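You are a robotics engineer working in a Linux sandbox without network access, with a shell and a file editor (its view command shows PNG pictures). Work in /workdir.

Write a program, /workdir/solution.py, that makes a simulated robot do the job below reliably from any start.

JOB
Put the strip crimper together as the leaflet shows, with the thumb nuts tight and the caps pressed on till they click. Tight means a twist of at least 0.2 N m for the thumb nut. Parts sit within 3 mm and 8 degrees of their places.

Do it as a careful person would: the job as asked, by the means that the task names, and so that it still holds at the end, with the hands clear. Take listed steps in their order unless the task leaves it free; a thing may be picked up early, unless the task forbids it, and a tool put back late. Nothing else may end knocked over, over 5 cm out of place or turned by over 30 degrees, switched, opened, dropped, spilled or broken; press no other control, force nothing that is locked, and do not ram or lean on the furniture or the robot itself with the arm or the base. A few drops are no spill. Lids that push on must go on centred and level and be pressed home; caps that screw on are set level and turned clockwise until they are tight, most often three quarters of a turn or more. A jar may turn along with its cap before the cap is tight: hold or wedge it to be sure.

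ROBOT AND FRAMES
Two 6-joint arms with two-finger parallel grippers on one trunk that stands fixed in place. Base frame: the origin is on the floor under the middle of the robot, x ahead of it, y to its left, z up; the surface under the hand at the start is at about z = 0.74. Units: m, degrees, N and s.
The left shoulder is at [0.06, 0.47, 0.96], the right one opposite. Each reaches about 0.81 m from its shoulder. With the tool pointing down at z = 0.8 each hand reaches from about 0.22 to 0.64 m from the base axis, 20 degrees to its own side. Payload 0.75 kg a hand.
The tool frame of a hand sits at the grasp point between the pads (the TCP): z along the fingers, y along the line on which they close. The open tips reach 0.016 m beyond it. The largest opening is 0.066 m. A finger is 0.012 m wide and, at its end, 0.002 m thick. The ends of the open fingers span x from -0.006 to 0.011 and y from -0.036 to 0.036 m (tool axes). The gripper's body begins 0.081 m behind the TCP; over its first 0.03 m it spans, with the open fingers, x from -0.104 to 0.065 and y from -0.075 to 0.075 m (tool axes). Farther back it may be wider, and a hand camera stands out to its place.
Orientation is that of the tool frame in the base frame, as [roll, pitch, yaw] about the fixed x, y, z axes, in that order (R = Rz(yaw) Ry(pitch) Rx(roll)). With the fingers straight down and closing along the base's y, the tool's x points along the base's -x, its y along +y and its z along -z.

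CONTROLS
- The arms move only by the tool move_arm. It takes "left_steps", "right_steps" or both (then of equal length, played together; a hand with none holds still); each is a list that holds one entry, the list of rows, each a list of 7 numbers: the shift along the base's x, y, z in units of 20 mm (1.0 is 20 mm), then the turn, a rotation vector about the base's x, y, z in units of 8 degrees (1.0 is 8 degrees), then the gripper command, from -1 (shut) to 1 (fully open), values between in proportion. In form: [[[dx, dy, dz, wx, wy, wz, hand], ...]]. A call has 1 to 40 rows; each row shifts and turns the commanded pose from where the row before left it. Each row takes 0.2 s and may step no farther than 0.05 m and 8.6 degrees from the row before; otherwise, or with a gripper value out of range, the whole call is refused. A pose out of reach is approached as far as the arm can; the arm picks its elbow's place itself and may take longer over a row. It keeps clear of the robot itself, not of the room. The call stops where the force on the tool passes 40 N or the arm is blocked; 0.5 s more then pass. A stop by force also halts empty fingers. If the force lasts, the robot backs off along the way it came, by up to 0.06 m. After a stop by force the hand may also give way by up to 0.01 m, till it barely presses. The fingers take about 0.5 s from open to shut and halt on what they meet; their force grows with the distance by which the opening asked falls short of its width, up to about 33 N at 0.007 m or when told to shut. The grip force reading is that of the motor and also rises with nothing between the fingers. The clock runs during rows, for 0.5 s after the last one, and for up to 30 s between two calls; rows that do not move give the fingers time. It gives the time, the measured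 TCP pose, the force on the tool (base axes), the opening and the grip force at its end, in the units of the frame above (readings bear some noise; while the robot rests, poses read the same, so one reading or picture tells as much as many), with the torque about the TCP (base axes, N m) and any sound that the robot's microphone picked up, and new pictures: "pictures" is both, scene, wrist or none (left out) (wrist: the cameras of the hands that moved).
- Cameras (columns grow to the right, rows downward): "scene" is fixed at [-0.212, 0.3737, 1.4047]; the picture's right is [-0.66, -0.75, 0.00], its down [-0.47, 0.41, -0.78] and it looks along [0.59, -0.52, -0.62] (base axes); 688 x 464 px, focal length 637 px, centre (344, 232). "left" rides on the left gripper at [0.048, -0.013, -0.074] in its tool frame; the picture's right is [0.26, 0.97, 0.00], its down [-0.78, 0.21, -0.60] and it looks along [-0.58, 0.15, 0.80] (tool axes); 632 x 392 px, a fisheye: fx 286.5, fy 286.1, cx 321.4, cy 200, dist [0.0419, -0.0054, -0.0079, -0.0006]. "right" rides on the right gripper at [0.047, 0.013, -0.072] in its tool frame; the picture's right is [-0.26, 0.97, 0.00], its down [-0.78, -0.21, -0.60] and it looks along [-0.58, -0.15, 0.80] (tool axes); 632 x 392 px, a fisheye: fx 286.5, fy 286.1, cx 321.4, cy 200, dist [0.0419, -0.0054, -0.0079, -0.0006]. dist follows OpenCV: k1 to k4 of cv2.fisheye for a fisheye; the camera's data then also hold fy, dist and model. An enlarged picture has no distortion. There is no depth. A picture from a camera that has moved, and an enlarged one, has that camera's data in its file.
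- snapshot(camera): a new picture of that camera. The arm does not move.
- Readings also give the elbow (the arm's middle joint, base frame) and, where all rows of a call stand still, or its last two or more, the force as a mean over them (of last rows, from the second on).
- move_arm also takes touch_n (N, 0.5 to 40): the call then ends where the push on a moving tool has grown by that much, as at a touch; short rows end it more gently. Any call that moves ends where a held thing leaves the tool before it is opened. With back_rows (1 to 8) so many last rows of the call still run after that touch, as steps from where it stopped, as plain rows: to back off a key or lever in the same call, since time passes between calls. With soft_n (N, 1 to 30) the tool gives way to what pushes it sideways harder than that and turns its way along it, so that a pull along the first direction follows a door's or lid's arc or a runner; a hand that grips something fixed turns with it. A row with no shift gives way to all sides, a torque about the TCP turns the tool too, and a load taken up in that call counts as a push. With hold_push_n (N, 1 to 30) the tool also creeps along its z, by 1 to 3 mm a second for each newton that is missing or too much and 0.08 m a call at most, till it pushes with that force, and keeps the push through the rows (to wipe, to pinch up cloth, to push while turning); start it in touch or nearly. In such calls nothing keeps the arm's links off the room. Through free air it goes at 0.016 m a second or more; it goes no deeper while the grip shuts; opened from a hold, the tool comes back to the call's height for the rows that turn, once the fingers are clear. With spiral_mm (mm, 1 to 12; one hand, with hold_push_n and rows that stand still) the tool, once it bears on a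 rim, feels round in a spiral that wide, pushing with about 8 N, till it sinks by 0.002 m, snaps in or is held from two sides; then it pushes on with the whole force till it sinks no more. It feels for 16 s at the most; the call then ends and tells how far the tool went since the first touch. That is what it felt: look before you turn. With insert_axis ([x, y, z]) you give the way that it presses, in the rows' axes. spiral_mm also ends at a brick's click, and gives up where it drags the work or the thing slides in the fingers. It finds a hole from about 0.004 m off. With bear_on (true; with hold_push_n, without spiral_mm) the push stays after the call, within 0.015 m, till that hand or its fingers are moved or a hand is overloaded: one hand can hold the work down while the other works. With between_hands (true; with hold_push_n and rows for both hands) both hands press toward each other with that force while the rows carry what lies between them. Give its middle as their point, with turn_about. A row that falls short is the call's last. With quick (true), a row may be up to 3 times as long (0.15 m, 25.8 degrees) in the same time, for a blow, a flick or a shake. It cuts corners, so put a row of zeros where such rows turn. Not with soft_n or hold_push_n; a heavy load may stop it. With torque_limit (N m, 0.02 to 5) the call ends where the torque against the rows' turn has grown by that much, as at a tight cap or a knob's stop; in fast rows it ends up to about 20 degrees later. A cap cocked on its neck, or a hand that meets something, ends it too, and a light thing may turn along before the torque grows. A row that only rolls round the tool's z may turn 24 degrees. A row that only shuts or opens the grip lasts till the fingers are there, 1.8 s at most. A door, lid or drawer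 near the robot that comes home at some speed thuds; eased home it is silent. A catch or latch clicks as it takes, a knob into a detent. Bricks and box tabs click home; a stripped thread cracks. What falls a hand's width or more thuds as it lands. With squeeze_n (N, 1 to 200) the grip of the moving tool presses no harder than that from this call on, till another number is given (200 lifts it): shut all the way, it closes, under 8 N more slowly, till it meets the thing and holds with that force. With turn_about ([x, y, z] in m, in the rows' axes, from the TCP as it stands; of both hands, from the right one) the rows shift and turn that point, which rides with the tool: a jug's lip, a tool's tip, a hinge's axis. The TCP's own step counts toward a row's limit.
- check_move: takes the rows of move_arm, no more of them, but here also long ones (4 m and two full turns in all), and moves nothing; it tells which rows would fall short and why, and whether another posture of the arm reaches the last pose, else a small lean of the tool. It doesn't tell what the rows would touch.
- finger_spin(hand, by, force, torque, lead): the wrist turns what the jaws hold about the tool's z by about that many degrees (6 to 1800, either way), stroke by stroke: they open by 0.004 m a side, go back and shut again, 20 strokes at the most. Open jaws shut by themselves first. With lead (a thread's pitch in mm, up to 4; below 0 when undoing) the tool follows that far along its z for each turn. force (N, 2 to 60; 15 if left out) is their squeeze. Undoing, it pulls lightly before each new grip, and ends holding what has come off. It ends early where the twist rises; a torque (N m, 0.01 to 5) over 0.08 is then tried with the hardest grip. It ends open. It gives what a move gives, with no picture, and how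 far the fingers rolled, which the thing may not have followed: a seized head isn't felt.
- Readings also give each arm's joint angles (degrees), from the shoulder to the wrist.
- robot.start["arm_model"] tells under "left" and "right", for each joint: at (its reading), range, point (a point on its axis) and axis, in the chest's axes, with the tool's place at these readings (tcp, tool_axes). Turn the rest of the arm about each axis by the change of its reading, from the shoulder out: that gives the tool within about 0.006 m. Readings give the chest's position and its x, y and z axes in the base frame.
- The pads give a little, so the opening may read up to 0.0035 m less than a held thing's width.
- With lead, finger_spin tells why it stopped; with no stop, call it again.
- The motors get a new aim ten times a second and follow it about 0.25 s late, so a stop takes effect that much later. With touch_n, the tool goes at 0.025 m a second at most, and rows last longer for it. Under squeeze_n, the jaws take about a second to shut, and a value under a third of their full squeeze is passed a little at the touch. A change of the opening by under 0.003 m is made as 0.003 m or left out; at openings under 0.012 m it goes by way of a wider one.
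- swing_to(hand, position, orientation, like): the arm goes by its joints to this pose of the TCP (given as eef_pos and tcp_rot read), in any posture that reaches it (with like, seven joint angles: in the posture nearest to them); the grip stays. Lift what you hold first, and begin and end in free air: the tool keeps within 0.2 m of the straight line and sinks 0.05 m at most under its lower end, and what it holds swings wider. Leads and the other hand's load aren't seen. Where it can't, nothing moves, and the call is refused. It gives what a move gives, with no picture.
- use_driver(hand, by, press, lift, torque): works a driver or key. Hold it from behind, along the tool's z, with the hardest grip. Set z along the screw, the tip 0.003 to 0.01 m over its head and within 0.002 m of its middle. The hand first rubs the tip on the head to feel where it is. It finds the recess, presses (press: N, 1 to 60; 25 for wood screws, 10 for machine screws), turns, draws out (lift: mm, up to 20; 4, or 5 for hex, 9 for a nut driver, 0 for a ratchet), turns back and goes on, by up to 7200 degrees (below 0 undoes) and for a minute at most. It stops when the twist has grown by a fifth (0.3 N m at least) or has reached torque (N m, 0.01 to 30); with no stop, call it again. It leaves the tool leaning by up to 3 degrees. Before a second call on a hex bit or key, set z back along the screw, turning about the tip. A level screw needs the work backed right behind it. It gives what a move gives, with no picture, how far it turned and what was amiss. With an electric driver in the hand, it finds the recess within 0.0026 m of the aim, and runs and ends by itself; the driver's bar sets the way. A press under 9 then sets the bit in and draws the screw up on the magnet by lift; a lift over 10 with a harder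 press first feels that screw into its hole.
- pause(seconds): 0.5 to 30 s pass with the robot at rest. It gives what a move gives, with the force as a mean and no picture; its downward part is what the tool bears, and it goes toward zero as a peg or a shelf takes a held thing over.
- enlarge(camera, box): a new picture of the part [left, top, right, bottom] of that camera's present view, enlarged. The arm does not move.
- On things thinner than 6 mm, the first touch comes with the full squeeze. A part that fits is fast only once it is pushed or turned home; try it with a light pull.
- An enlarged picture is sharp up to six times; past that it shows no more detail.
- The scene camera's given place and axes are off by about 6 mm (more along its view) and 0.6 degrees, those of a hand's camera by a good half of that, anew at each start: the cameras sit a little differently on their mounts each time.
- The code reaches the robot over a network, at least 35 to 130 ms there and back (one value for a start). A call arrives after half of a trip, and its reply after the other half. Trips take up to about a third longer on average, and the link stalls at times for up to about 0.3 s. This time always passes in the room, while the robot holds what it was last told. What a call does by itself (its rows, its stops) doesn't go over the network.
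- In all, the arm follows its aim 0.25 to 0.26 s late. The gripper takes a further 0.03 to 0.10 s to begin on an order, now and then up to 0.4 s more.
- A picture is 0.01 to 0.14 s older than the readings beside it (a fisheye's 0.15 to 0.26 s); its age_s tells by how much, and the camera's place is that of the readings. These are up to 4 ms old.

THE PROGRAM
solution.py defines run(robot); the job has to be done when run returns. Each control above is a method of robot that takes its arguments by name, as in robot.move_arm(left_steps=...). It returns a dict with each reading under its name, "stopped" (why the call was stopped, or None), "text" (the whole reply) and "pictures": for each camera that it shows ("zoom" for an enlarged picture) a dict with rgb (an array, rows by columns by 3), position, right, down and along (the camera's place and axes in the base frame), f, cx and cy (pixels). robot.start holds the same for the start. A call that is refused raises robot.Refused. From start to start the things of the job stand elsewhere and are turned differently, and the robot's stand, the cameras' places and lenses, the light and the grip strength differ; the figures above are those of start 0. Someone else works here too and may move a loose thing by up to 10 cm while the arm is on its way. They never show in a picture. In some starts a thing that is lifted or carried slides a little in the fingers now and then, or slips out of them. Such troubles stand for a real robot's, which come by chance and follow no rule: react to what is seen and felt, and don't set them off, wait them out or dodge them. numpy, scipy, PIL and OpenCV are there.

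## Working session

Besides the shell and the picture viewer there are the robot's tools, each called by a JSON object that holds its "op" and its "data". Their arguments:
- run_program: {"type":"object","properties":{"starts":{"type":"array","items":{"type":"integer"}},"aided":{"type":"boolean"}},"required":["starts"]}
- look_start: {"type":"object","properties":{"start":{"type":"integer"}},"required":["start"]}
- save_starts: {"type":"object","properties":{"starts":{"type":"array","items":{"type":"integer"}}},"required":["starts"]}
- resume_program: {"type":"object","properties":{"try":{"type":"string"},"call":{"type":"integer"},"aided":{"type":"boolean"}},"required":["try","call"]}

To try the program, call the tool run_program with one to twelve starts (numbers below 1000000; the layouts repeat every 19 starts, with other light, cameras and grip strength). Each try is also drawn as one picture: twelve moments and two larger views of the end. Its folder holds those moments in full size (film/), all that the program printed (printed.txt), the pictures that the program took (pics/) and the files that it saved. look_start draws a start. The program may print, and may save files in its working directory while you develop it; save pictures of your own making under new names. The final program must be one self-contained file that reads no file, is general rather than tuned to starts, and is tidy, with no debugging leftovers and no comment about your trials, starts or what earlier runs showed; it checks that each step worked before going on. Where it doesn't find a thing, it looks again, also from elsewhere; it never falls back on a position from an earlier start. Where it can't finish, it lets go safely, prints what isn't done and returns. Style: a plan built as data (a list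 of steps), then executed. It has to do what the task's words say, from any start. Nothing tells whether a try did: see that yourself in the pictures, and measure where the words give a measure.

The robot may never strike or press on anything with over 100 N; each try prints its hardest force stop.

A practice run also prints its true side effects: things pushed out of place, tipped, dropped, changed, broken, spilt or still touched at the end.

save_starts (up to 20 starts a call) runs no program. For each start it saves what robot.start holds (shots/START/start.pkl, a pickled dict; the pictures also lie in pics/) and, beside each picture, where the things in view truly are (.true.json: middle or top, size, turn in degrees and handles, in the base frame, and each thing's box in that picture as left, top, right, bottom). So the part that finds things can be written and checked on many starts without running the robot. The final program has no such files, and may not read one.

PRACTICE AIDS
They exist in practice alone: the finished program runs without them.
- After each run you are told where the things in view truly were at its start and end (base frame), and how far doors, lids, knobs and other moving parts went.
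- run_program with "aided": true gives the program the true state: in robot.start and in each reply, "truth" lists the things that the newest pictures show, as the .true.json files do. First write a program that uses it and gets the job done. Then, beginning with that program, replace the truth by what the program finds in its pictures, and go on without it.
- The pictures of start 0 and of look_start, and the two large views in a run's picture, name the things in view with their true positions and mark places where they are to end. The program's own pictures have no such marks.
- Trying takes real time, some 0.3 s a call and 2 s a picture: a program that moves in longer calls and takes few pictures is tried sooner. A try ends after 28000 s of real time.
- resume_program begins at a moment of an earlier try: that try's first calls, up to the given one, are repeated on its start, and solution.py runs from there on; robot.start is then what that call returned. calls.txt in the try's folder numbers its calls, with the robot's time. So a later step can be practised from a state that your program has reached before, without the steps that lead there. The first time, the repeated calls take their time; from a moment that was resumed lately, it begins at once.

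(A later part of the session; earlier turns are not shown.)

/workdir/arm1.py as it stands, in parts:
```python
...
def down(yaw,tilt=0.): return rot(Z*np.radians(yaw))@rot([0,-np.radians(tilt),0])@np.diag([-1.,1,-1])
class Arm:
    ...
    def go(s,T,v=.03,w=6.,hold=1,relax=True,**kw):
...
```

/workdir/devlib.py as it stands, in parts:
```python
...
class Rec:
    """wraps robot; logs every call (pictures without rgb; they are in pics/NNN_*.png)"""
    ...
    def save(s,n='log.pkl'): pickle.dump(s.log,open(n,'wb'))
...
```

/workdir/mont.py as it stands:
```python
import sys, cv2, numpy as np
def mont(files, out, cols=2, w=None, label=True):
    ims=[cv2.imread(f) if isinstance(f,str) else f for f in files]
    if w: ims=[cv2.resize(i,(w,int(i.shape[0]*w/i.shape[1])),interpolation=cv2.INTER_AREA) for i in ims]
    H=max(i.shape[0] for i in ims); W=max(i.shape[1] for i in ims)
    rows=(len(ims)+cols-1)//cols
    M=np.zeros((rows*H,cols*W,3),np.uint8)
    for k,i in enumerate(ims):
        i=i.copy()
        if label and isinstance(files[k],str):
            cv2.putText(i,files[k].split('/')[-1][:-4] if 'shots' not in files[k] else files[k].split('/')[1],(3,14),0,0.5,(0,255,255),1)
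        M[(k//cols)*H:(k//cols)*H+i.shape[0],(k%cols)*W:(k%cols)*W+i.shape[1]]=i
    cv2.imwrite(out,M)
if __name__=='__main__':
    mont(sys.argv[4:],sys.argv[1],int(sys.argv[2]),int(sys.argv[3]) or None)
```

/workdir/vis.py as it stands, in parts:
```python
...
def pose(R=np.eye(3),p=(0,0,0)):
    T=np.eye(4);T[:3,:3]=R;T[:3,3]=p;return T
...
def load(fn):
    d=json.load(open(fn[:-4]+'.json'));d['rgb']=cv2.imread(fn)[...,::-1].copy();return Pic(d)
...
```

```bash
cd /workdir && cat vis.py && cat arm1.py && cat devlib.py && cat solution.py
```

```text
import numpy as np, cv2, json
from scipy.spatial.transform import Rotation as Rot
Z=np.array([0,0,1.])
def rot(v): return Rot.from_rotvec(v).as_matrix()
def pose(R=np.eye(3),p=(0,0,0)):
    T=np.eye(4);T[:3,:3]=R;T[:3,3]=p;return T
def inv(T): return pose(T[:3,:3].T,-T[:3,:3].T@T[:3,3])
def app(T,X): return np.asarray(X)@T[:3,:3].T+T[:3,3]
def unit(v): return v/np.linalg.norm(v,axis=-1,keepdims=True)
class Pic:
    def __init__(s,d):
        s.rgb=np.asarray(d['rgb']);s.f=d['f'];s.c=np.array([d['cx'],d['cy']],float)-PIXOFF
        s.fy=d.get('fy',s.f);s.dist=d.get('dist')
        s.T=pose(Rot.from_matrix(np.array([d['right'],d['down'],d['along']]).T).as_matrix(),d['position'])
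        s.h,s.w=s.rgb.shape[:2]
        s.L=cv2.GaussianBlur(np.log(s.rgb.astype(np.float32)+20),(0,0),0.7)
        s.V=cv2.GaussianBlur(s.rgb.astype(np.float32),(0,0),0.7)
    def uv(s,X):
        X=np.asarray(X,float)
        if s.dist is None: return X[...,:2]/np.maximum(X[...,2:],1e-3)*s.f+s.c
        r=np.hypot(X[...,0],X[...,1])+1e-12;t=np.arctan2(r,X[...,2]);k=s.dist
        return X[...,:2]*(t*(1+k[0]*t**2+k[1]*t**4+k[2]*t**6+k[3]*t**8)/r)[...,None]*[s.f,s.fy]+s.c
    def ray(s,u):
        a=(np.asarray(u,float)-s.c)/[s.f,s.fy]
        if s.dist is None: return unit(np.concatenate([a,np.ones_like(a[...,:1])],-1))
        d=np.linalg.norm(a,axis=-1,keepdims=True)+1e-12;t=d;k=s.dist
        for _ in range(8): t=d/(1+k[0]*t**2+k[1]*t**4+k[2]*t**6+k[3]*t**8)
        return np.concatenate([a/d*np.sin(t),np.cos(t)],-1)
PIXOFF=0.5
def load(fn):
    d=json.load(open(fn[:-4]+'.json'));d['rgb']=cv2.imread(fn)[...,::-1].copy();return Pic(d)
def sample(im,uv):
    sh=uv.shape[:-1];u=uv.reshape(-1,sh[-1],2).astype(np.float32)
    return cv2.remap(im,u[...,0],u[...,1],cv2.INTER_LINEAR,borderMode=cv2.BORDER_REPLICATE).reshape(sh+(-1,))
# edges: X points, T tangents, N outward hint, cue (weights on log rgb; zero = any contrast), g group name
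def circle(c,r,n=40,cue=(0,0,0),g=''):
    a=(np.arange(n)+.5)*2*np.pi/n;e=np.c_[np.cos(a),np.sin(a),0*a]
    return dict(X=np.asarray(c)+r*e,T=np.cross(Z,e),N=e,cue=np.tile(cue,(n,1)).astype(float),g=np.array([g]*n))
def flanks(c,r,z0,z1,eye,n=10,cue=(0,0,0),g=''):
    d=np.asarray(eye[:2])-c[:2];D=np.linalg.norm(d)
    if D<1.3*r: return None
    a=np.arctan2(d[1],d[0])+np.arccos(r/D)*np.repeat([1,-1],n);e=np.c_[np.cos(a),np.sin(a),0*a]
    X=r*e+[c[0],c[1],0];X[:,2]=np.tile(np.linspace(z0,z1,n+2)[1:-1],2)
    return dict(X=X,T=np.tile(Z,(2*n,1)),N=e,cue=np.tile(cue,(2*n,1)).astype(float),g=np.array([g]*2*n))
def join(es):
    es=[e for e in es if e is not None];return {k:np.concatenate([e[k] for e in es]) for k in es[0]}
def pick(e,m): return {k:v[m] for k,v in e.items()}
def hidden(X,eye,cyls):
    d=eye-X;a=(d[:,:2]**2).sum(1)+1e-12;out=np.zeros(len(X),bool)
    for x,y,r,z0,z1 in cyls:
        o=X[:,:2]-[x,y];ta=(z0-X[:,2])/d[:,2];tb=(z1-X[:,2])/d[:,2]
        lo=np.maximum(np.minimum(ta,tb),0);hi=np.minimum(np.maximum(ta,tb),1)
        t=np.clip(-(o*d[:,:2]).sum(1)/a,lo,hi)
        out|=(hi>lo)&(np.linalg.norm(o+t[:,None]*d[:,:2],axis=1)<r)
    return out
def project(pic,T,e):
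    X=app(T,e['X']);u=pic.uv(X);t=unit(pic.uv(X+1e-5*e['T']@T[:3,:3].T)-u);n=np.c_[t[:,1],-t[:,0]]
    n*=np.where(((pic.uv(X+1e-5*e['N']@T[:3,:3].T)-u)*n).sum(1)<0,-1,1)[:,None]
    return X,u,t,n
def profile(pic,u,t,n,cue,reach):
    """edge strength along each normal"""
    s=np.arange(-reach-1,reach+1.01,.5)
    P=u[:,None,None]+t[:,None,None]*np.array([-1.5,0,1.5])[None,:,None,None]+n[:,None,None]*s[None,None,:,None]
    L=sample(pic.L,P).mean(1);V=sample(pic.V,P).mean(1)
    d=(V[:,:-2]-V[:,2:])/(V.mean((1,2),keepdims=True)+30)
    G=np.where(cue.any(1)[:,None],np.maximum(((L[:,:-2]-L[:,2:])*cue[:,None]).sum(2),0),np.sqrt((d**2).mean(2)))
    return s[1:-1],G
def peaks(s,G,floor=0.012):
    a,b,c=G[:,:-2],G[:,1:-1],G[:,2:]
    ok=(b>=a)&(b>c)&(b>floor)
    pos=s[1:-1]+0.25*(a-c)/np.minimum(a-2*b+c,-1e-9)
    return np.where(ok,pos,1e3),np.where(ok,b,0)
def fit(pic,T,model,sig,reaches=(14,7,4,3),mask=None,T0=None,pivot=(0,0,0)):
    """T: object in camera. sig: prior sigmas (rot xyz rad, shift xyz m; object axes) about T0"""
    T0=T if T0 is None else T0;W=np.diag(1/np.asarray(sig,float)**2);pivot=np.asarray(pivot,float)
    for reach in reaches:
        e=model(inv(T)[:3,3]);X,u,t,n=project(pic,T,e)
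        m=(u>3).all(1)&(u[:,0]<pic.w-4)&(u[:,1]<pic.h-4)&(X[:,2]>0.02)
        if mask is not None: m&=~mask(X,u)
        if m.sum()<6: return None
        e=pick(e,m);X,u,t,n=X[m],u[m],t[m],n[m]
        pos,st=peaks(*profile(pic,u,t,n,e['cue'],reach))
        q=np.sqrt(np.minimum(st,.08)/.08)*np.sqrt(st/(st.max(1,keepdims=True)+1e-9))
        D=np.stack([((pic.uv(X+1e-5*T[:3,k])-u)*n).sum(1)/1e-5 for k in range(3)],1)
        J=np.c_[np.cross(e['X']-pivot,D),D]
        E=inv(T0)@T;x0=np.r_[Rot.from_matrix(E[:3,:3]).as_rotvec(),app(E,pivot)-pivot]
        x=np.zeros(6);i=np.arange(len(u))
        for sc in np.geomspace(reach*.7,max(reach*.2,.6),6):
            r=pos-(J@x)[:,None];w=q/(1+(r/sc)**2)**2;k=w.argmax(1);w=w[i,k];y=np.where(w>1e-4,pos[i,k],0)
            H=(J.T*w)@J/sc**2*.25
            x=np.linalg.solve(H+W,(J.T*w)@y/sc**2*.25-W@x0)
        r=pos[i,k]-J@x;R=rot(x[:3]);T=T@pose(R,x[3:]+pivot-R@pivot)
    good=abs(r)<1.0
    return dict(T=T,cov=np.linalg.inv(H+W),e=e,u=u+n*(J@x)[:,None],n=n,r=r,w=w,good=good,frac=good.mean(),pts=u+n*y[:,None],mm=np.linalg.norm(D,axis=1),m=m)
def draw(pic,res,scale=1,im=None):
    if im is None: im=cv2.resize(pic.rgb[...,::-1],None,fx=scale,fy=scale,interpolation=cv2.INTER_CUBIC)
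    for u,g in zip(res['u'],res['good']):
        cv2.circle(im,tuple(np.round(((u+.5)*scale-.5)*16).astype(int)),20,(0,255,0) if g else (0,0,255),-1,cv2.LINE_AA,4)
    return im
BD=dict(L=.2,W=.12,H=.0144,rho=.00293,xa=.07805,xm=.0218,y1=.02203,xp=.0235,y2=-.038,hs=.06745,hS=.08747,hp=.05348,r=.00296,rt=.00198,c=.00124,R=.00594,Rt=.00453,C=.00165,rp=.00295,rpt=.00198)
def base_model(eye,D=BD,vis=True):
    es=[];rho=D['rho']
    for ax,sg in((0,1),(0,-1),(1,1),(1,-1)):
        half=np.array([D['L'],D['W']])/2;n=50 if ax else 30;o=np.eye(3)[ax]*sg;t=np.eye(3)[1-ax]
        X=o*(half[ax]-rho)+np.linspace(-1,1,n)[:,None]*t*(half[1-ax]-.006)
        side=eye@o>half[ax];X[:,2]=rho if side else D['H']-rho
        v=eye-X[0];v-=t*(v@t);d=np.linalg.norm(v);N=np.cross(t,v)/d;N*=np.sign(N@o);N=N*np.sqrt(1-(rho/d)**2)+v*rho/d**2
        es.append(dict(X=X+rho*N,T=np.tile(t,(n,1)),N=np.tile(N,(n,1)),cue=np.tile([0,-1.,1],(n,1)),g=np.array([f'edge{ax}{sg}{"b" if side else "t"}']*n)))
    cyl=[]
    for nm,x,y,h,r,rt,c in[('B',-D['xa'],D['y1'],D['hs'],D['r'],D['rt'],D['c']),('M',-D['xm'],D['y1'],D['hs'],D['r'],D['rt'],D['c']),('A',D['xa'],D['y1'],D['hs'],D['r'],D['rt'],D['c']),('S',D['xm'],D['y1'],D['hS'],D['R'],D['Rt'],D['C']),('P',-D['xp'],D['y2'],D['hp'],D['rp'],D['rpt'],D['c']),('Q',D['xp'],D['y2'],D['hp'],D['rp'],D['rpt'],D['c'])]:
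        es+=[circle([x,y,h],rt,16,g=nm+'top'),circle([x,y,h-c],r,20,g=nm+'ch'),flanks([x,y],r,D['H']+.003,h-c,eye,8,g=nm+'fl'),circle([x,y,D['H']],r,12,g=nm+'foot')]
        cyl+=[(x,y,r-.0002,D['H'],h-c-.0002),(x,y,rt-.0001,h-c,h-.0002)]
    e=join(es)
    return pick(e,~hidden(e['X'],eye,cyl)) if vis else e
import numpy as np, cv2
from scipy.spatial.transform import Rotation as Rot
from vis import pose,inv,app,unit,Z
def rot(v): return cv2.Rodrigues(np.asarray(v,float))[0]
def rotvec(R): return Rot.from_matrix(R).as_rotvec()
def down(yaw,tilt=0.): return rot(Z*np.radians(yaw))@rot([0,-np.radians(tilt),0])@np.diag([-1.,1,-1])
class Arm:
    def __init__(s,robot,side):
        s.robot,s.side=robot,side;m=robot.start['arm_model'][side];i=[0,1,3,4,5,6];ch=np.array([0,0,.96])
        s.q0=np.radians(m['at'])[i];s.pt=np.array(m['point'])[i]+ch;s.ax=unit(np.array(m['axis'])[i])
        s.home=pose(Rot.from_matrix(np.array(m['tool_axes']).T).as_matrix(),m['tcp']+ch)
        s.q=s.q0.copy();s.read(robot.start);s.aim=s.T.copy();s.grip=1.
        s.x=np.radians([[0]*6,[.15,.7,.6,.3,.3,.3]]).T;s.P=np.tile(np.diag(np.radians([.5,.2])**2),(6,1,1));s.hist=[]
    def fk(s,q,jac=False):
        T=np.eye(4);A=[];P=[]
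        for a,p,d in zip(s.ax,s.pt,q-s.q0):
            A.append(T[:3,:3]@a);P.append(app(T,p));R=rot(a*d);T=T@pose(R,p-R@p)
        T=T@s.home
        return (T,np.c_[np.cross(A,T[:3,3]-P),A].T) if jac else T
    def ik(s,T,q):
        for _ in range(40):
            F,J=s.fk(q,True);e=np.r_[T[:3,3]-F[:3,3],rotvec(T[:3,:3]@F[:3,:3].T)]
            if abs(e).max()<1e-6:break
            d=np.linalg.solve(J.T@J+1e-6*np.eye(6),J.T@e);q=q+d*min(1,.3/abs(d).max())
        return q
    def read(s,r):
        s.last=r;s.T=pose(Rot.from_euler('xyz',r[s.side+'_tcp_rot'],degrees=True).as_matrix(),r[s.side+'_eef_pos'])
        s.q=s.ik(s.T,np.radians(r[s.side+'_joint angles'])[[0,1,3,4,5,6]]);s.F=np.array(r[s.side+'_ft_force']);s.op=r[s.side+'_opening']
    def send(s,us,**kw):
        rows=[]
        for u in us:
            T=s.fk(u);rows.append([float(v) for v in np.r_[(T[:3,3]-s.aim[:3,3])/.02,np.degrees(rotvec(T[:3,:3]@s.aim[:3,:3].T))/8,s.grip]]);s.aim=T
        r=s.robot.move_arm(**{s.side+'_steps':[rows]},**kw);s.read(r);return r
    def go(s,T,v=.03,w=6.,hold=1,relax=True,**kw):
        d=T[:3,3]-s.T[:3,3];rv=rotvec(T[:3,:3]@s.T[:3,:3].T)
        n=max(1,int(np.ceil(max(np.linalg.norm(d)/v,np.degrees(np.linalg.norm(rv))/w))))
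        q=q_from=s.q;sg=np.zeros(6);us=[]
        for k in range(1,n+1):
            qn=s.ik(pose(rot(rv*k/n)@s.T[:3,:3],s.T[:3,3]+d*k/n),q);dq=qn-q;q=qn
            sg=np.where(abs(dq)>np.radians(.02)/n,np.sign(dq),sg);us.append(q+s.x[:,0]+sg*s.x[:,1])
        u=us[-1];us+=[u]*hold
        if relax:us.append(q+s.x[:,0])
        r=s.send(us,**kw)
        for i in range(6):
            s.P[i]+=np.diag(np.radians([.01+2*np.linalg.norm(d)+.2*np.linalg.norm(rv),.005+.5*np.linalg.norm(d)])**2)
            if sg[i]:
                h=np.array([1,sg[i]]);K=s.P[i]@h/(h@s.P[i]@h+np.radians(.05)**2);s.x[i]+=K*(u[i]-s.q[i]-h@s.x[i]);s.P[i]-=np.outer(K,h@s.P[i])
        s.hist.append(dict(q_from=q_from,q=q,got=s.q,u=u,us=us,sg=sg,x=s.x.copy(),err=s.T[:3,3]-T[:3,3],d=d,n=n,hold=hold,relax=relax,t=r['clock']))
        return r
import numpy as np, pickle, time
from scipy.spatial.transform import Rotation as Rot
np.set_printoptions(precision=4,suppress=True,linewidth=170)
class Rec:
    """wraps robot; logs every call (pictures without rgb; they are in pics/NNN_*.png)"""
    def __init__(s, robot):
        s._r=robot; s.start=robot.start; s.Refused=robot.Refused; s.log=[('start',{},s._strip(robot.start))]; s.tag=None
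    def _strip(s,r):
        d={k:v for k,v in r.items() if k!='pictures'}
        d['pictures']={c:{k:v for k,v in p.items() if k!='rgb'} for c,p in (r.get('pictures') or {}).items()}
        return d
    def __getattr__(s,n):
        f=getattr(s._r,n)
        def g(**kw):
            t=time.time(); r=f(**kw); d=s._strip(r); d['wall']=time.time()-t; d['tag']=s.tag; s.log.append((n,kw,d)); return r
        return g
    def save(s,n='log.pkl'): pickle.dump(s.log,open(n,'wb'))
def down(yaw,tilt=0):
    return (Rot.from_euler('z',yaw,degrees=True)*Rot.from_euler('y',-tilt,degrees=True)*Rot.from_euler('xyz',[180,0,180],degrees=True)).as_matrix()
class Arm:
    def __init__(s,robot,side):
        s.r=robot;s.side=side;s.read(robot.start);s.cp=s.p.copy();s.cR=s.R.copy();s.g=1.
    def read(s,r):
        s.last=r
        s.p=np.array(r[s.side+'_eef_pos'],float);s.R=Rot.from_euler('xyz',r[s.side+'_tcp_rot'],degrees=True).as_matrix()
        s.F=np.array(r[s.side+'_ft_force']);s.q=np.array(r[s.side+'_joint angles'])[[0,1,3,4,5,6]];s.op=r[s.side+'_opening']
    def go(s,p=None,R=None,g=None,v=0.03,w=8.,rest=0,**kw):
        p=s.cp if p is None else np.array(p,float);R=s.cR if R is None else R
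        if g is not None:s.g=g
        d=p-s.cp;rv=Rot.from_matrix(R@s.cR.T).as_rotvec(degrees=True)
        n=max(1,int(np.ceil(max(np.linalg.norm(d)/v,np.linalg.norm(rv)/w))))
        rows=[list(d/n/0.02)+list(rv/n/8)+[s.g]]*n+[[0]*6+[s.g]]*rest
        r=s.r.move_arm(**{s.side+'_steps':[[[float(x) for x in w] for w in rows]]},**kw)
        s.cp=p.copy();s.cR=R.copy();s.read(r);return r
    def err(s):
        return 'err mm',((s.p-s.cp)*1e3).round(1),'deg',Rot.from_matrix(s.R@s.cR.T).as_rotvec(degrees=True).round(1),'F',s.F
import sys,os
sys.path.insert(0,'/workdir')
from devlib import Rec,pickle,np
from arm1 import *
from vis import Pic
def run(robot):
    robot=Rec(robot)
    try: main(robot)
    finally: robot.save()
def main(robot):
    a=Arm(robot,'right');l=Arm(robot,'left');fish=Pic(robot.start['pictures']['right']);sc=Pic(robot.start['pictures']['scene'])
    l.go(pose(down(-20),[.33,.4,1.0]),v=.04)
    HC=inv(a.T)@fish.T@pose(rot(np.radians([0,-.22,-.27])),[.00064,.00387,-.0106]);off=np.radians([1.66,.52,-.61,-4.17,.28,-4.02])
    def go(T): a.go(a.fk(a.ik(T,a.q+off)-off),v=.04,w=7,relax=False,hold=0)
    def look(p,r,tag):
        X=app(inv(a.fk(a.q+off)@HC),p);u=fish.uv(X);h=r/np.linalg.norm(X)*290
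        robot.tag=(tag,a.fk(a.q+off)@HC,p);robot.enlarge(camera='right',box=[int(u[0]-h),max(0,int(u[1]-h)),int(u[0]+h),min(392,int(u[1]+h))])
    parts=[('collar',[.305,-.445,.748],.022),('sleeve',[.305,-.497,.761],.025),('guide',[.271,-.604,.759],.025),('gcap',[.313,-.681,.746],.02),('rcap',[.36,-.675,.747],.035),('knob',[.365,-.593,.754],.035),('plate',[.46,-.525,.756],.095),('drive',[.372,-.455,.767],.038),('bush',[.455,-.065,.761],.025),('roller',[.38,-.055,.756],.035),('nut',[.401,.002,.751],.022)]
    go(pose(down(0),[.33,-.3,.95]))
    for n,p,r in parts[6:]:
        p=np.array(p);az=np.degrees(np.arctan2(p[1]+.47,p[0]-.06))
        if n=='bush':go(pose(down(az),[.42,-.2,.9]))
        for yaw,back,z in [(0,.0,.83),(50,.035,.84)]:
            R=down(az+yaw,8 if n in('bush','nut') else 0);go(pose(R,[*(p[:2]+R[:2,0]*back),z+(.06 if n=='plate' else 0)]));look(p,r,n)
    for yaw,g in [(-40,1),(50,1),(50,-1),(5,0),(140,0)]:
        a.grip=g;go(pose(down(yaw),[.33,-.12,.9]));a.go(a.T,hold=3);u=np.clip(sc.uv(app(inv(sc.T),a.T[:3,3]+[0,0,.06])),[130,88],[550,370])
        robot.tag=('hand',a.fk(a.q+off),a.op);robot.enlarge(camera='scene',box=[int(u[0]-130),int(u[1]-88),int(u[0]+130),int(u[1]+88)])
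```

```bash
cd /workdir && ls runs runs/008_start0/pics runs/009_start0/pics start0 start0/pics shots/0 shots/0/pics; python3 mont.py tmp/m.png 4 450 runs/008_start0/pics/*zoom.png
```

```text
runs:
002_start0
003_start0
004_start0
005_start0
005_start1
005_start12
005_start5
006_start0
006_start12
007_start0
008_start0
009_start0

runs/008_start0/pics:
000_left.json
000_left.png
000_right.json
000_right.png
000_scene.json
000_scene.png
005_zoom.json
005_zoom.png
007_zoom.json
007_zoom.png
009_zoom.json
009_zoom.png
012_zoom.json
012_zoom.png
015_zoom.json
015_zoom.png
017_zoom.json
017_zoom.png
019_zoom.json
019_zoom.png
022_zoom.json
022_zoom.png
024_zoom.json
024_zoom.png
026_zoom.json
026_zoom.png
029_zoom.json
029_zoom.png
031_zoom.json
031_zoom.png

runs/009_start0/pics:
000_left.json
000_left.png
000_right.json
000_right.png
000_scene.json
000_scene.png
005_zoom.json
005_zoom.png
007_zoom.json
007_zoom.png
009_zoom.json
009_zoom.png
012_zoom.json
012_zoom.png
015_zoom.json
015_zoom.png
018_zoom.json
018_zoom.png
020_zoom.json
020_zoom.png
022_zoom.json
022_zoom.png
025_zoom.json
025_zoom.png
027_zoom.json
027_zoom.png
031_zoom.json
031_zoom.png
035_zoom.json
035_zoom.png
038_zoom.json
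038_zoom.png
042_zoom.json
042_zoom.png
046_zoom.json
046_zoom.png

shots/0:
pics
start.pkl

shots/0/pics:
000_left.json
000_left.png
000_left.true.json
000_right.json
000_right.png
000_right.true.json
000_scene.json
000_scene.png
000_scene.true.json

start0:
pics

start0/pics:
000_left.json
000_left.png
000_right.json
000_right.png
000_scene.json
000_scene.png
```

View /workdir/tmp/m.png

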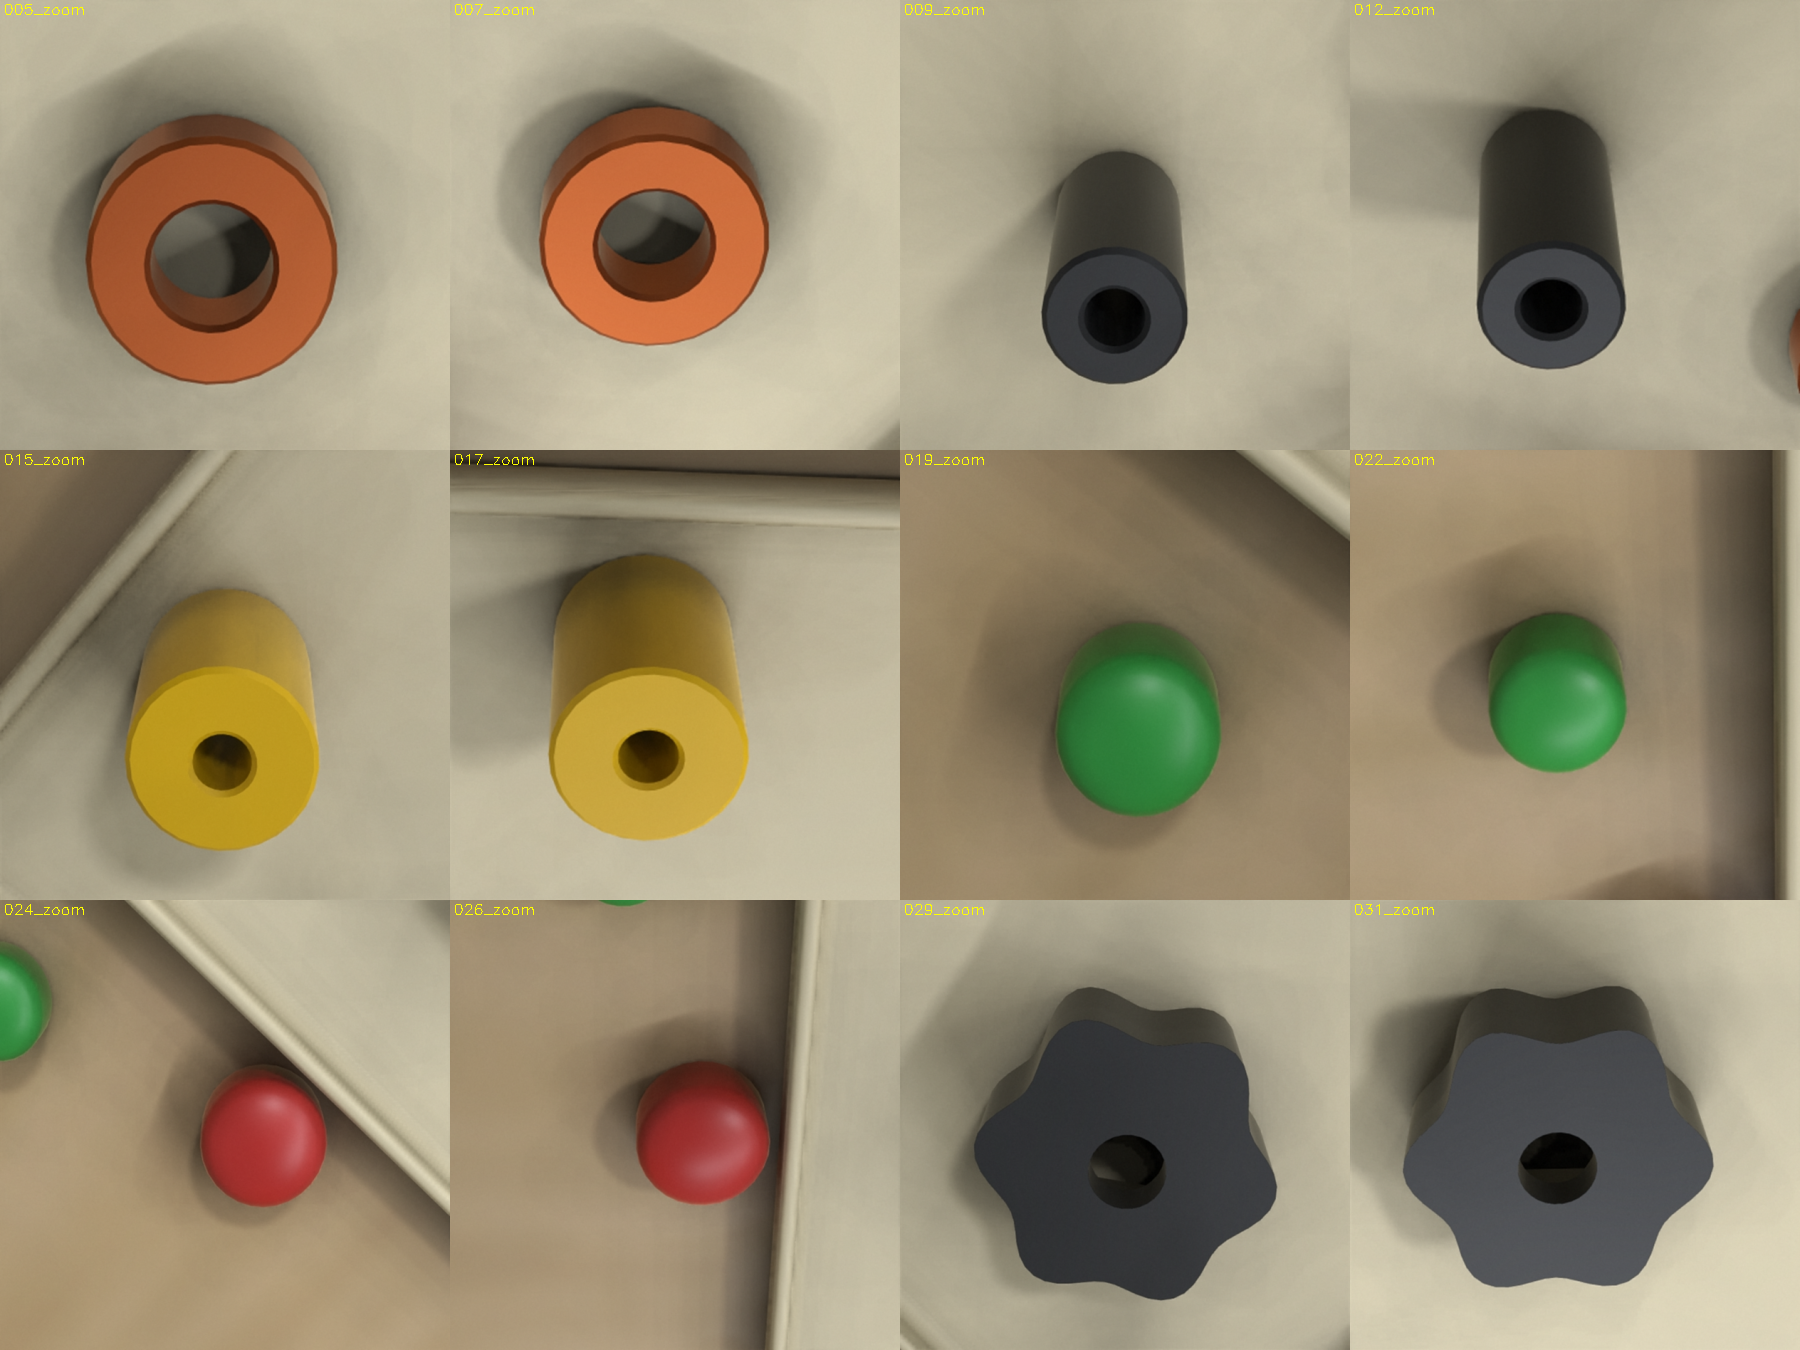

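View /workdir/start0/pics/000_scene.png

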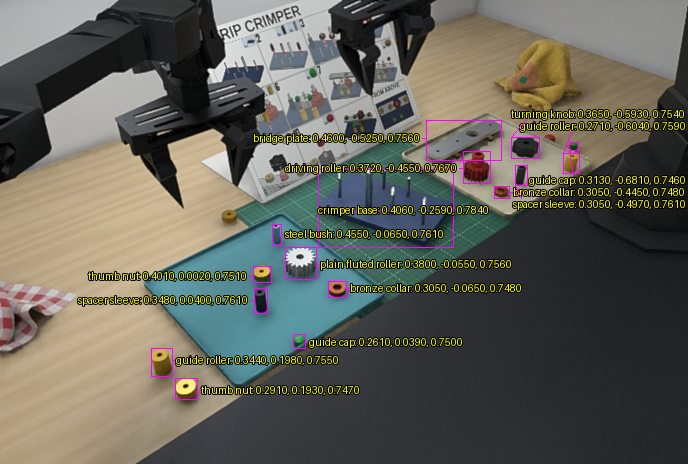

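```bash
cd /workdir && python3 mont.py tmp/m.png 4 450 $(ls runs/009_start0/pics/*zoom.png) runs/009_start0/pics/000_right.png
```

```text
(no output)
```

View /workdir/tmp/m.png

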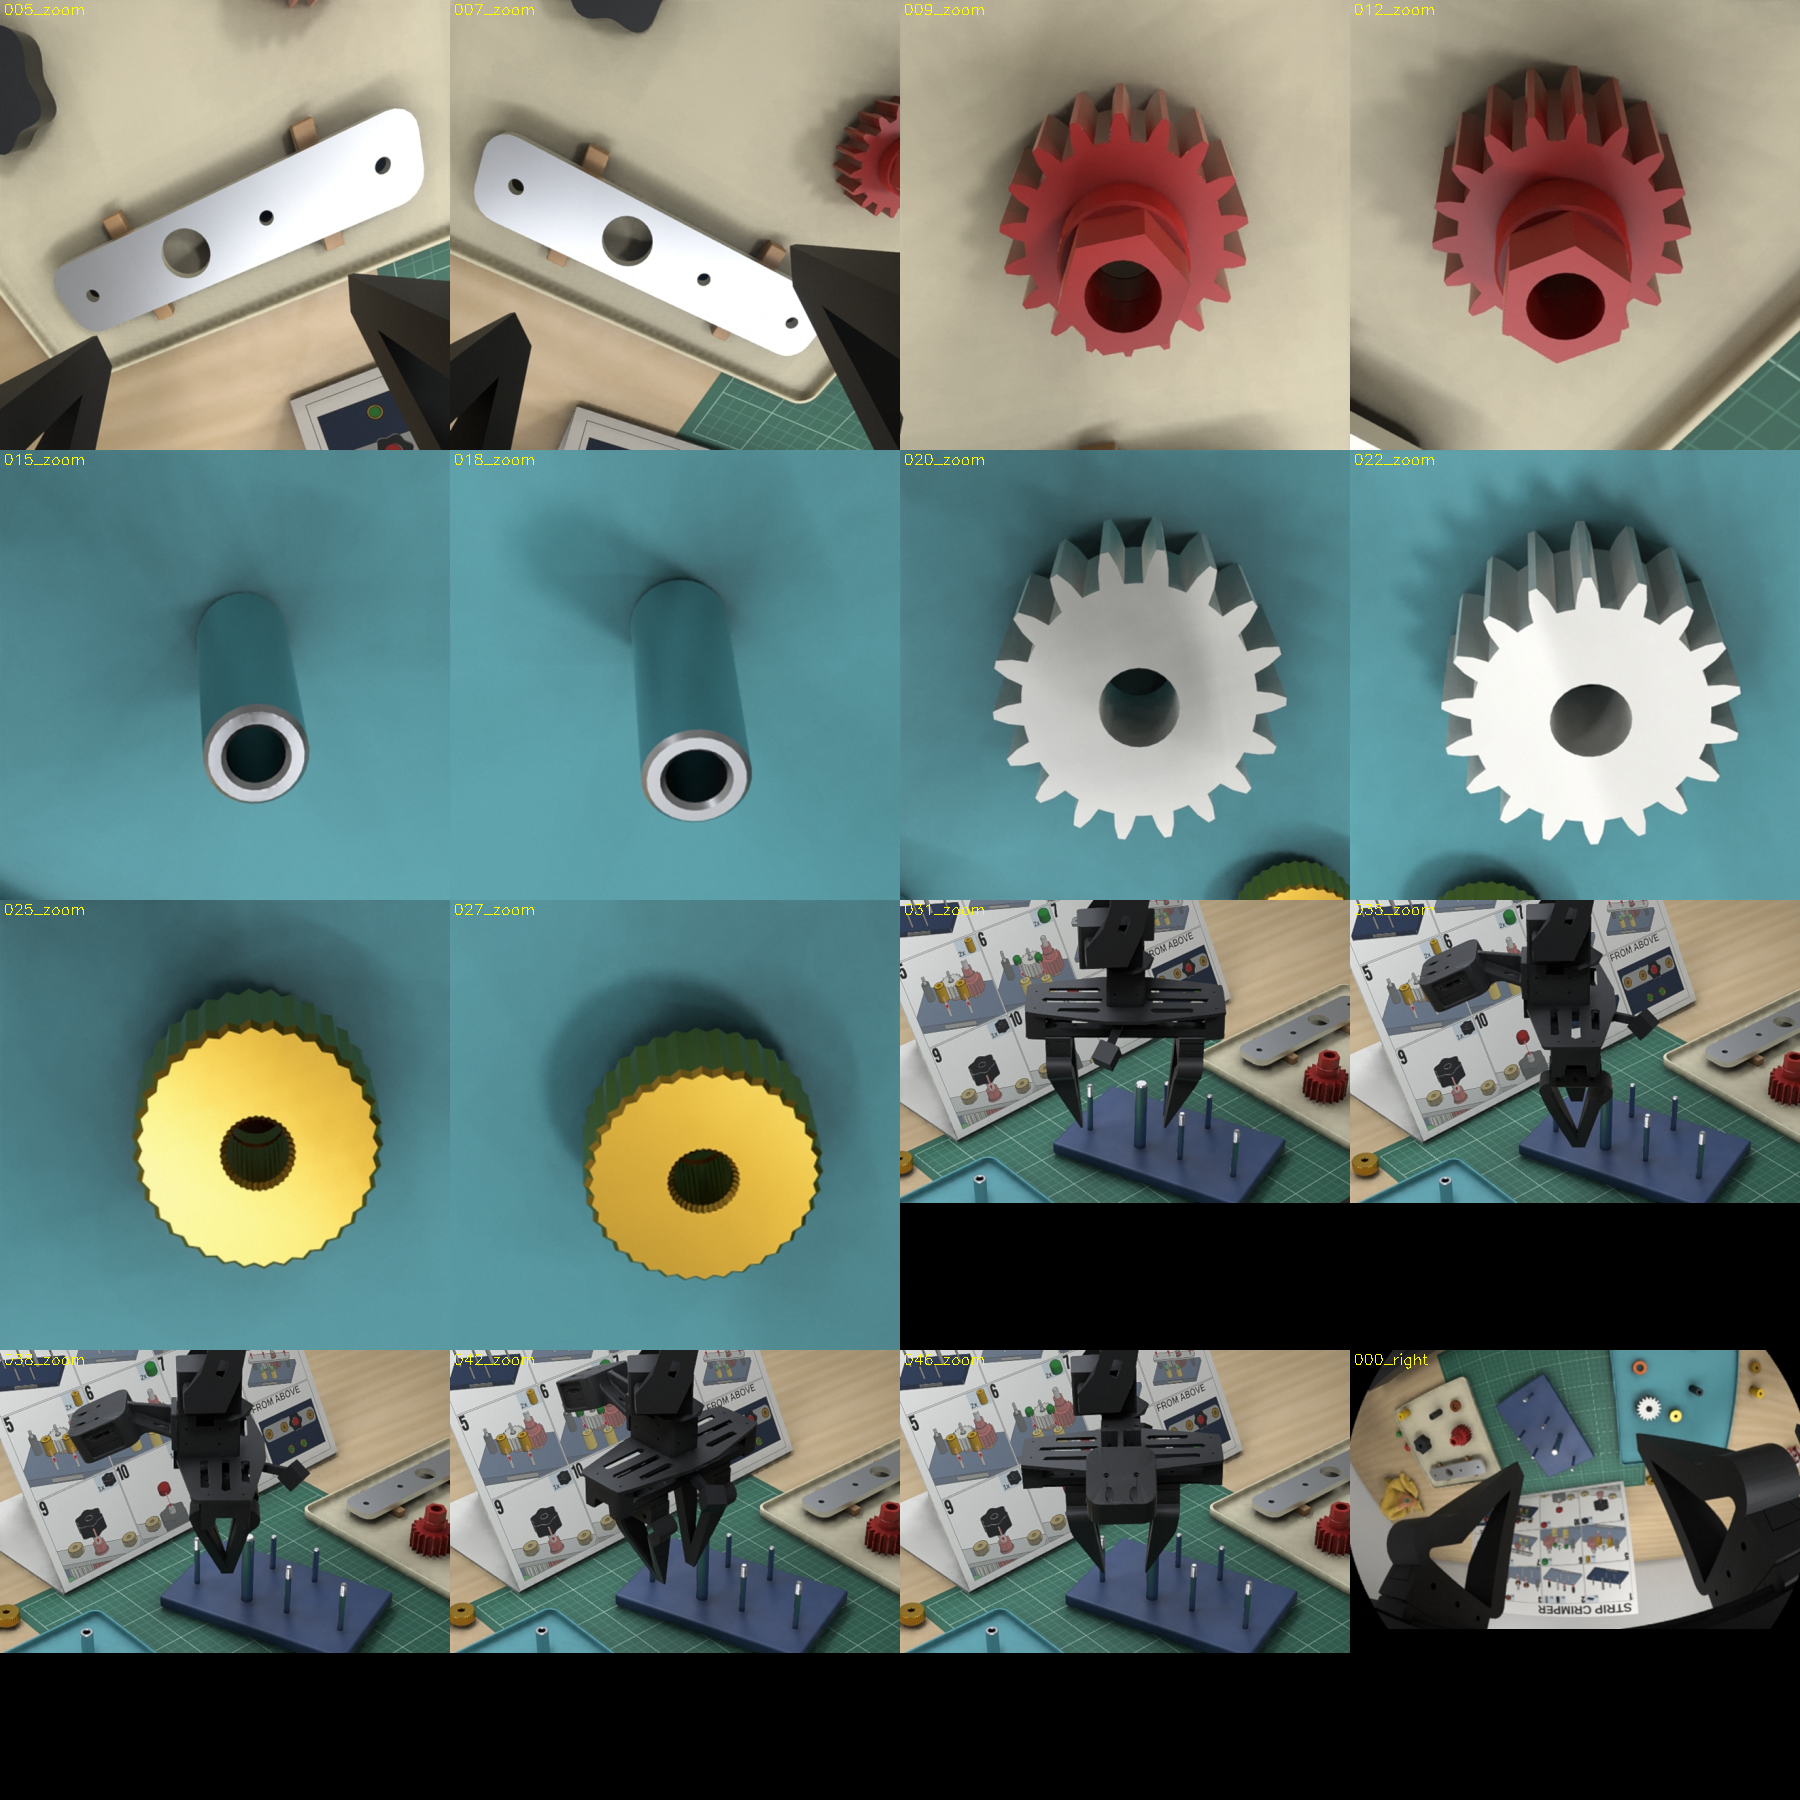

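```bash
cd /workdir && python3 mont.py tmp/m.png 4 480 $(for i in 1 2 3 4 5 6 7 8 9 10 11 12 13 14 15 16; do echo shots/$i/pics/000_right.png; done) && python3 - <<'E'
import json,numpy as np,pickle
np.set_printoptions(precision=4,suppress=True,linewidth=170)
from scipy.spatial.transform import Rotation as Rot
for s in range(19):
    st=pickle.load(open(f'shots/{s}/start.pkl','rb'))
    th={}
    for c in('scene','left','right'):
        for t in json.load(open(f'shots/{s}/pics/000_{c}.true.json'))['things'] if isinstance(json.load(open(f'shots/{s}/pics/000_{c}.true.json')),dict) else json.load(open(f'shots/{s}/pics/000_{c}.true.json')):
            th[(t['name'],tuple(np.round(t['centre'],3)))]=t
    T=[t for t in th.values() if t['name'] not in('crimper base','bridge plate')]
    gaps=sorted((np.hypot(*(np.array(a['centre'])-b['centre'])[:2])-a['size'][0]/2-b['size'][0]/2,a['name'],b['name']) for i,a in enumerate(T) for b in T[:i])
    p=st['pictures']['right'];R=Rot.from_euler('xyz',st['right_tcp_rot'],degrees=True).as_matrix()
    print(s,len(th),[(round(g*1e3),a[:7],b[:7]) for g,a,b in gaps[:2]],(R.T@(np.array(p['position'])-st['right_eef_pos'])*1e3).round(1),(R.T@p['along']).round(3),round(p['f'],1),p['cx'],p['cy'])
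E
```

```text
0 16 [(25, 'thumb n', 'plain f'), (29, 'thumb n', 'guide r')] [ 47.2  12.  -71.4] [-0.575 -0.151  0.804] 286.5 321.4 200.0
1 16 [(29, 'guide c', 'turning'), (31, 'spacer ', 'bronze ')] [ 49.1  12.8 -73.7] [-0.577 -0.154  0.802] 286.5 321.4 200.0
2 16 [(16, 'guide c', 'turning'), (31, 'spacer ', 'bronze ')] [ 48.8  12.6 -73.6] [-0.577 -0.153  0.802] 286.5 321.4 200.0
3 16 [(25, 'guide r', 'spacer '), (31, 'spacer ', 'bronze ')] [ 48.5  12.1 -73.3] [-0.576 -0.154  0.803] 286.5 321.4 200.0
4 16 [(31, 'spacer ', 'bronze '), (32, 'driving', 'bronze ')] [ 48.5  13.3 -73.7] [-0.576 -0.151  0.803] 286.5 321.4 200.0
5 16 [(27, 'guide r', 'spacer '), (27, 'thumb n', 'guide c')] [ 49.1  12.8 -73.9] [-0.577 -0.152  0.802] 286.5 321.4 200.0
6 16 [(27, 'guide c', 'spacer '), (30, 'guide c', 'turning')] [ 47.9  12.9 -73.7] [-0.577 -0.155  0.802] 286.5 321.4 200.0
7 16 [(31, 'spacer ', 'bronze '), (32, 'driving', 'bronze ')] [ 49.9  12.7 -72.9] [-0.576 -0.152  0.803] 286.5 321.4 200.0
8 16 [(20, 'thumb n', 'thumb n'), (31, 'spacer ', 'bronze ')] [ 48.6  13.7 -73.6] [-0.576 -0.152  0.803] 286.5 321.4 200.0
9 16 [(20, 'thumb n', 'plain f'), (31, 'spacer ', 'bronze ')] [ 48.9  13.1 -73.5] [-0.576 -0.152  0.803] 286.5 321.4 200.0
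10 16 [(31, 'spacer ', 'bronze '), (32, 'driving', 'bronze ')] [ 48.4  13.2 -73.7] [-0.575 -0.154  0.803] 286.5 321.4 200.0
11 16 [(29, 'guide c', 'plain f'), (31, 'spacer ', 'bronze ')] [ 48.8  12.6 -73.5] [-0.575 -0.155  0.803] 286.5 321.4 200.0
12 16 [(24, 'thumb n', 'guide c'), (31, 'spacer ', 'bronze ')] [ 48.7  13.3 -73.8] [-0.576 -0.152  0.803] 286.5 321.4 200.0
13 16 [(26, 'thumb n', 'guide c'), (26, 'guide c', 'guide r')] [ 48.9  13.4 -73.8] [-0.577 -0.154  0.802] 286.5 321.4 200.0
14 16 [(25, 'guide c', 'plain f'), (26, 'thumb n', 'guide c')] [ 48.8  13.5 -73.7] [-0.577 -0.151  0.802] 286.5 321.4 200.0
15 16 [(19, 'thumb n', 'spacer '), (30, 'guide r', 'spacer ')] [ 49.4  12.5 -73.3] [-0.577 -0.153  0.802] 286.5 321.4 200.0
16 16 [(20, 'thumb n', 'guide r'), (31, 'spacer ', 'bronze ')] [ 48.4  12.2 -73.4] [-0.578 -0.15   0.802] 286.5 321.4 200.0
17 16 [(31, 'spacer ', 'bronze '), (32, 'driving', 'bronze ')] [ 48.3  13.4 -73.7] [-0.577 -0.154  0.802] 286.5 321.4 200.0
18 16 [(26, 'thumb n', 'plain f'), (31, 'spacer ', 'bronze ')] [ 48.9  13.2 -73.6] [-0.577 -0.153  0.802] 286.5 321.4 200.0
```

View /workdir/tmp/m.png

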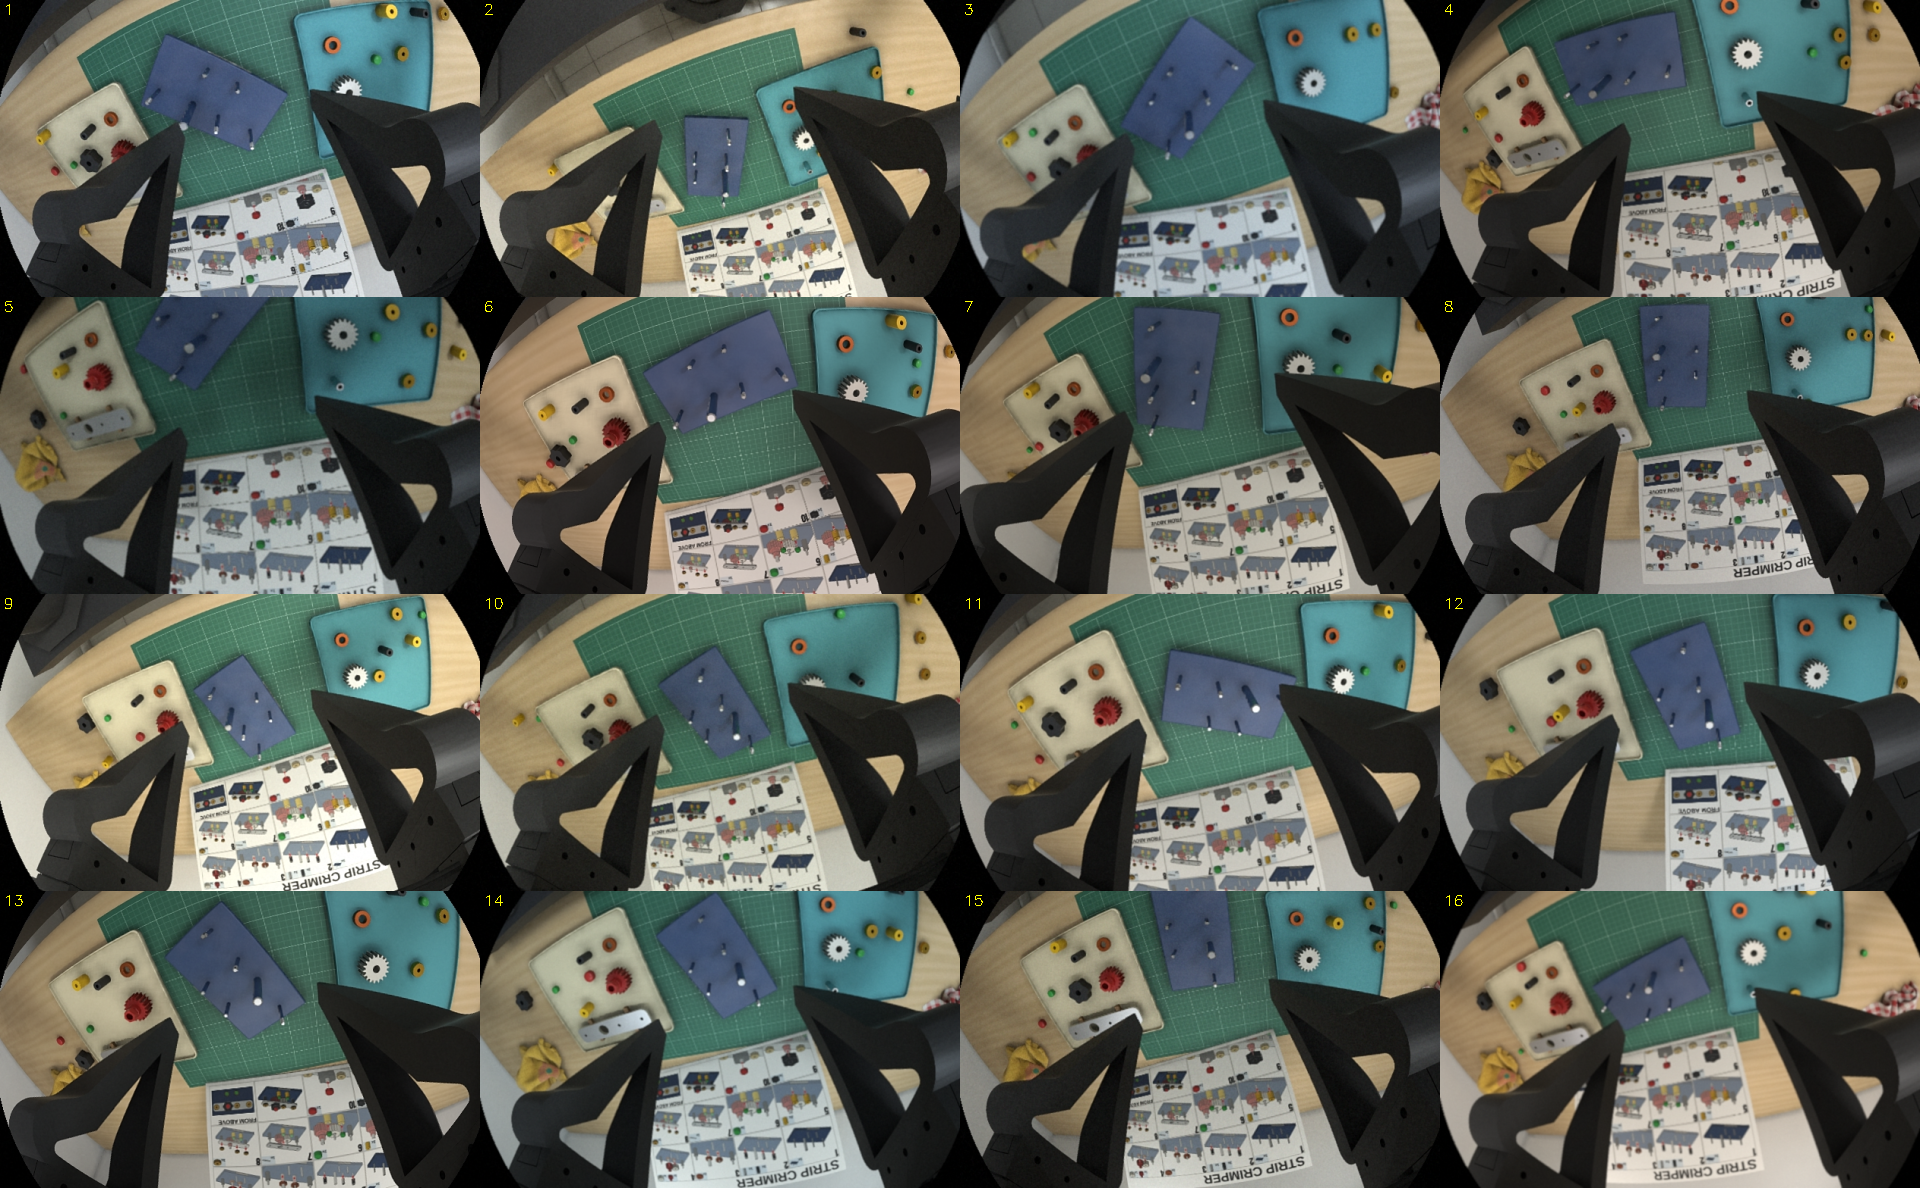

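```bash
cd /workdir && cat > solution.py <<'E'
import sys,os
sys.path.insert(0,'/workdir')
from devlib import Rec,pickle,np
from arm1 import *
from vis import Pic
def run(robot):
    robot=Rec(robot)
    try: main(robot)
    finally: robot.save()
def main(robot):
    a=Arm(robot,'right');l=Arm(robot,'left')
    l.go(pose(down(0,-10),[.27,.45,.9]),v=.04)
    a.go(pose(down(0,10),[.42,-.28,.92]),v=.04)
    for h in (a,l):
        for g in (1,.3,-.4,-1):
            h.grip=g;h.go(h.T,hold=4,pictures='wrist')
            robot.tag=('finger',h.side,h.op,h.T);robot.enlarge(camera=h.side,box=[170,70,470,370]);robot.tag=None
E
```

```text
(no output)
```

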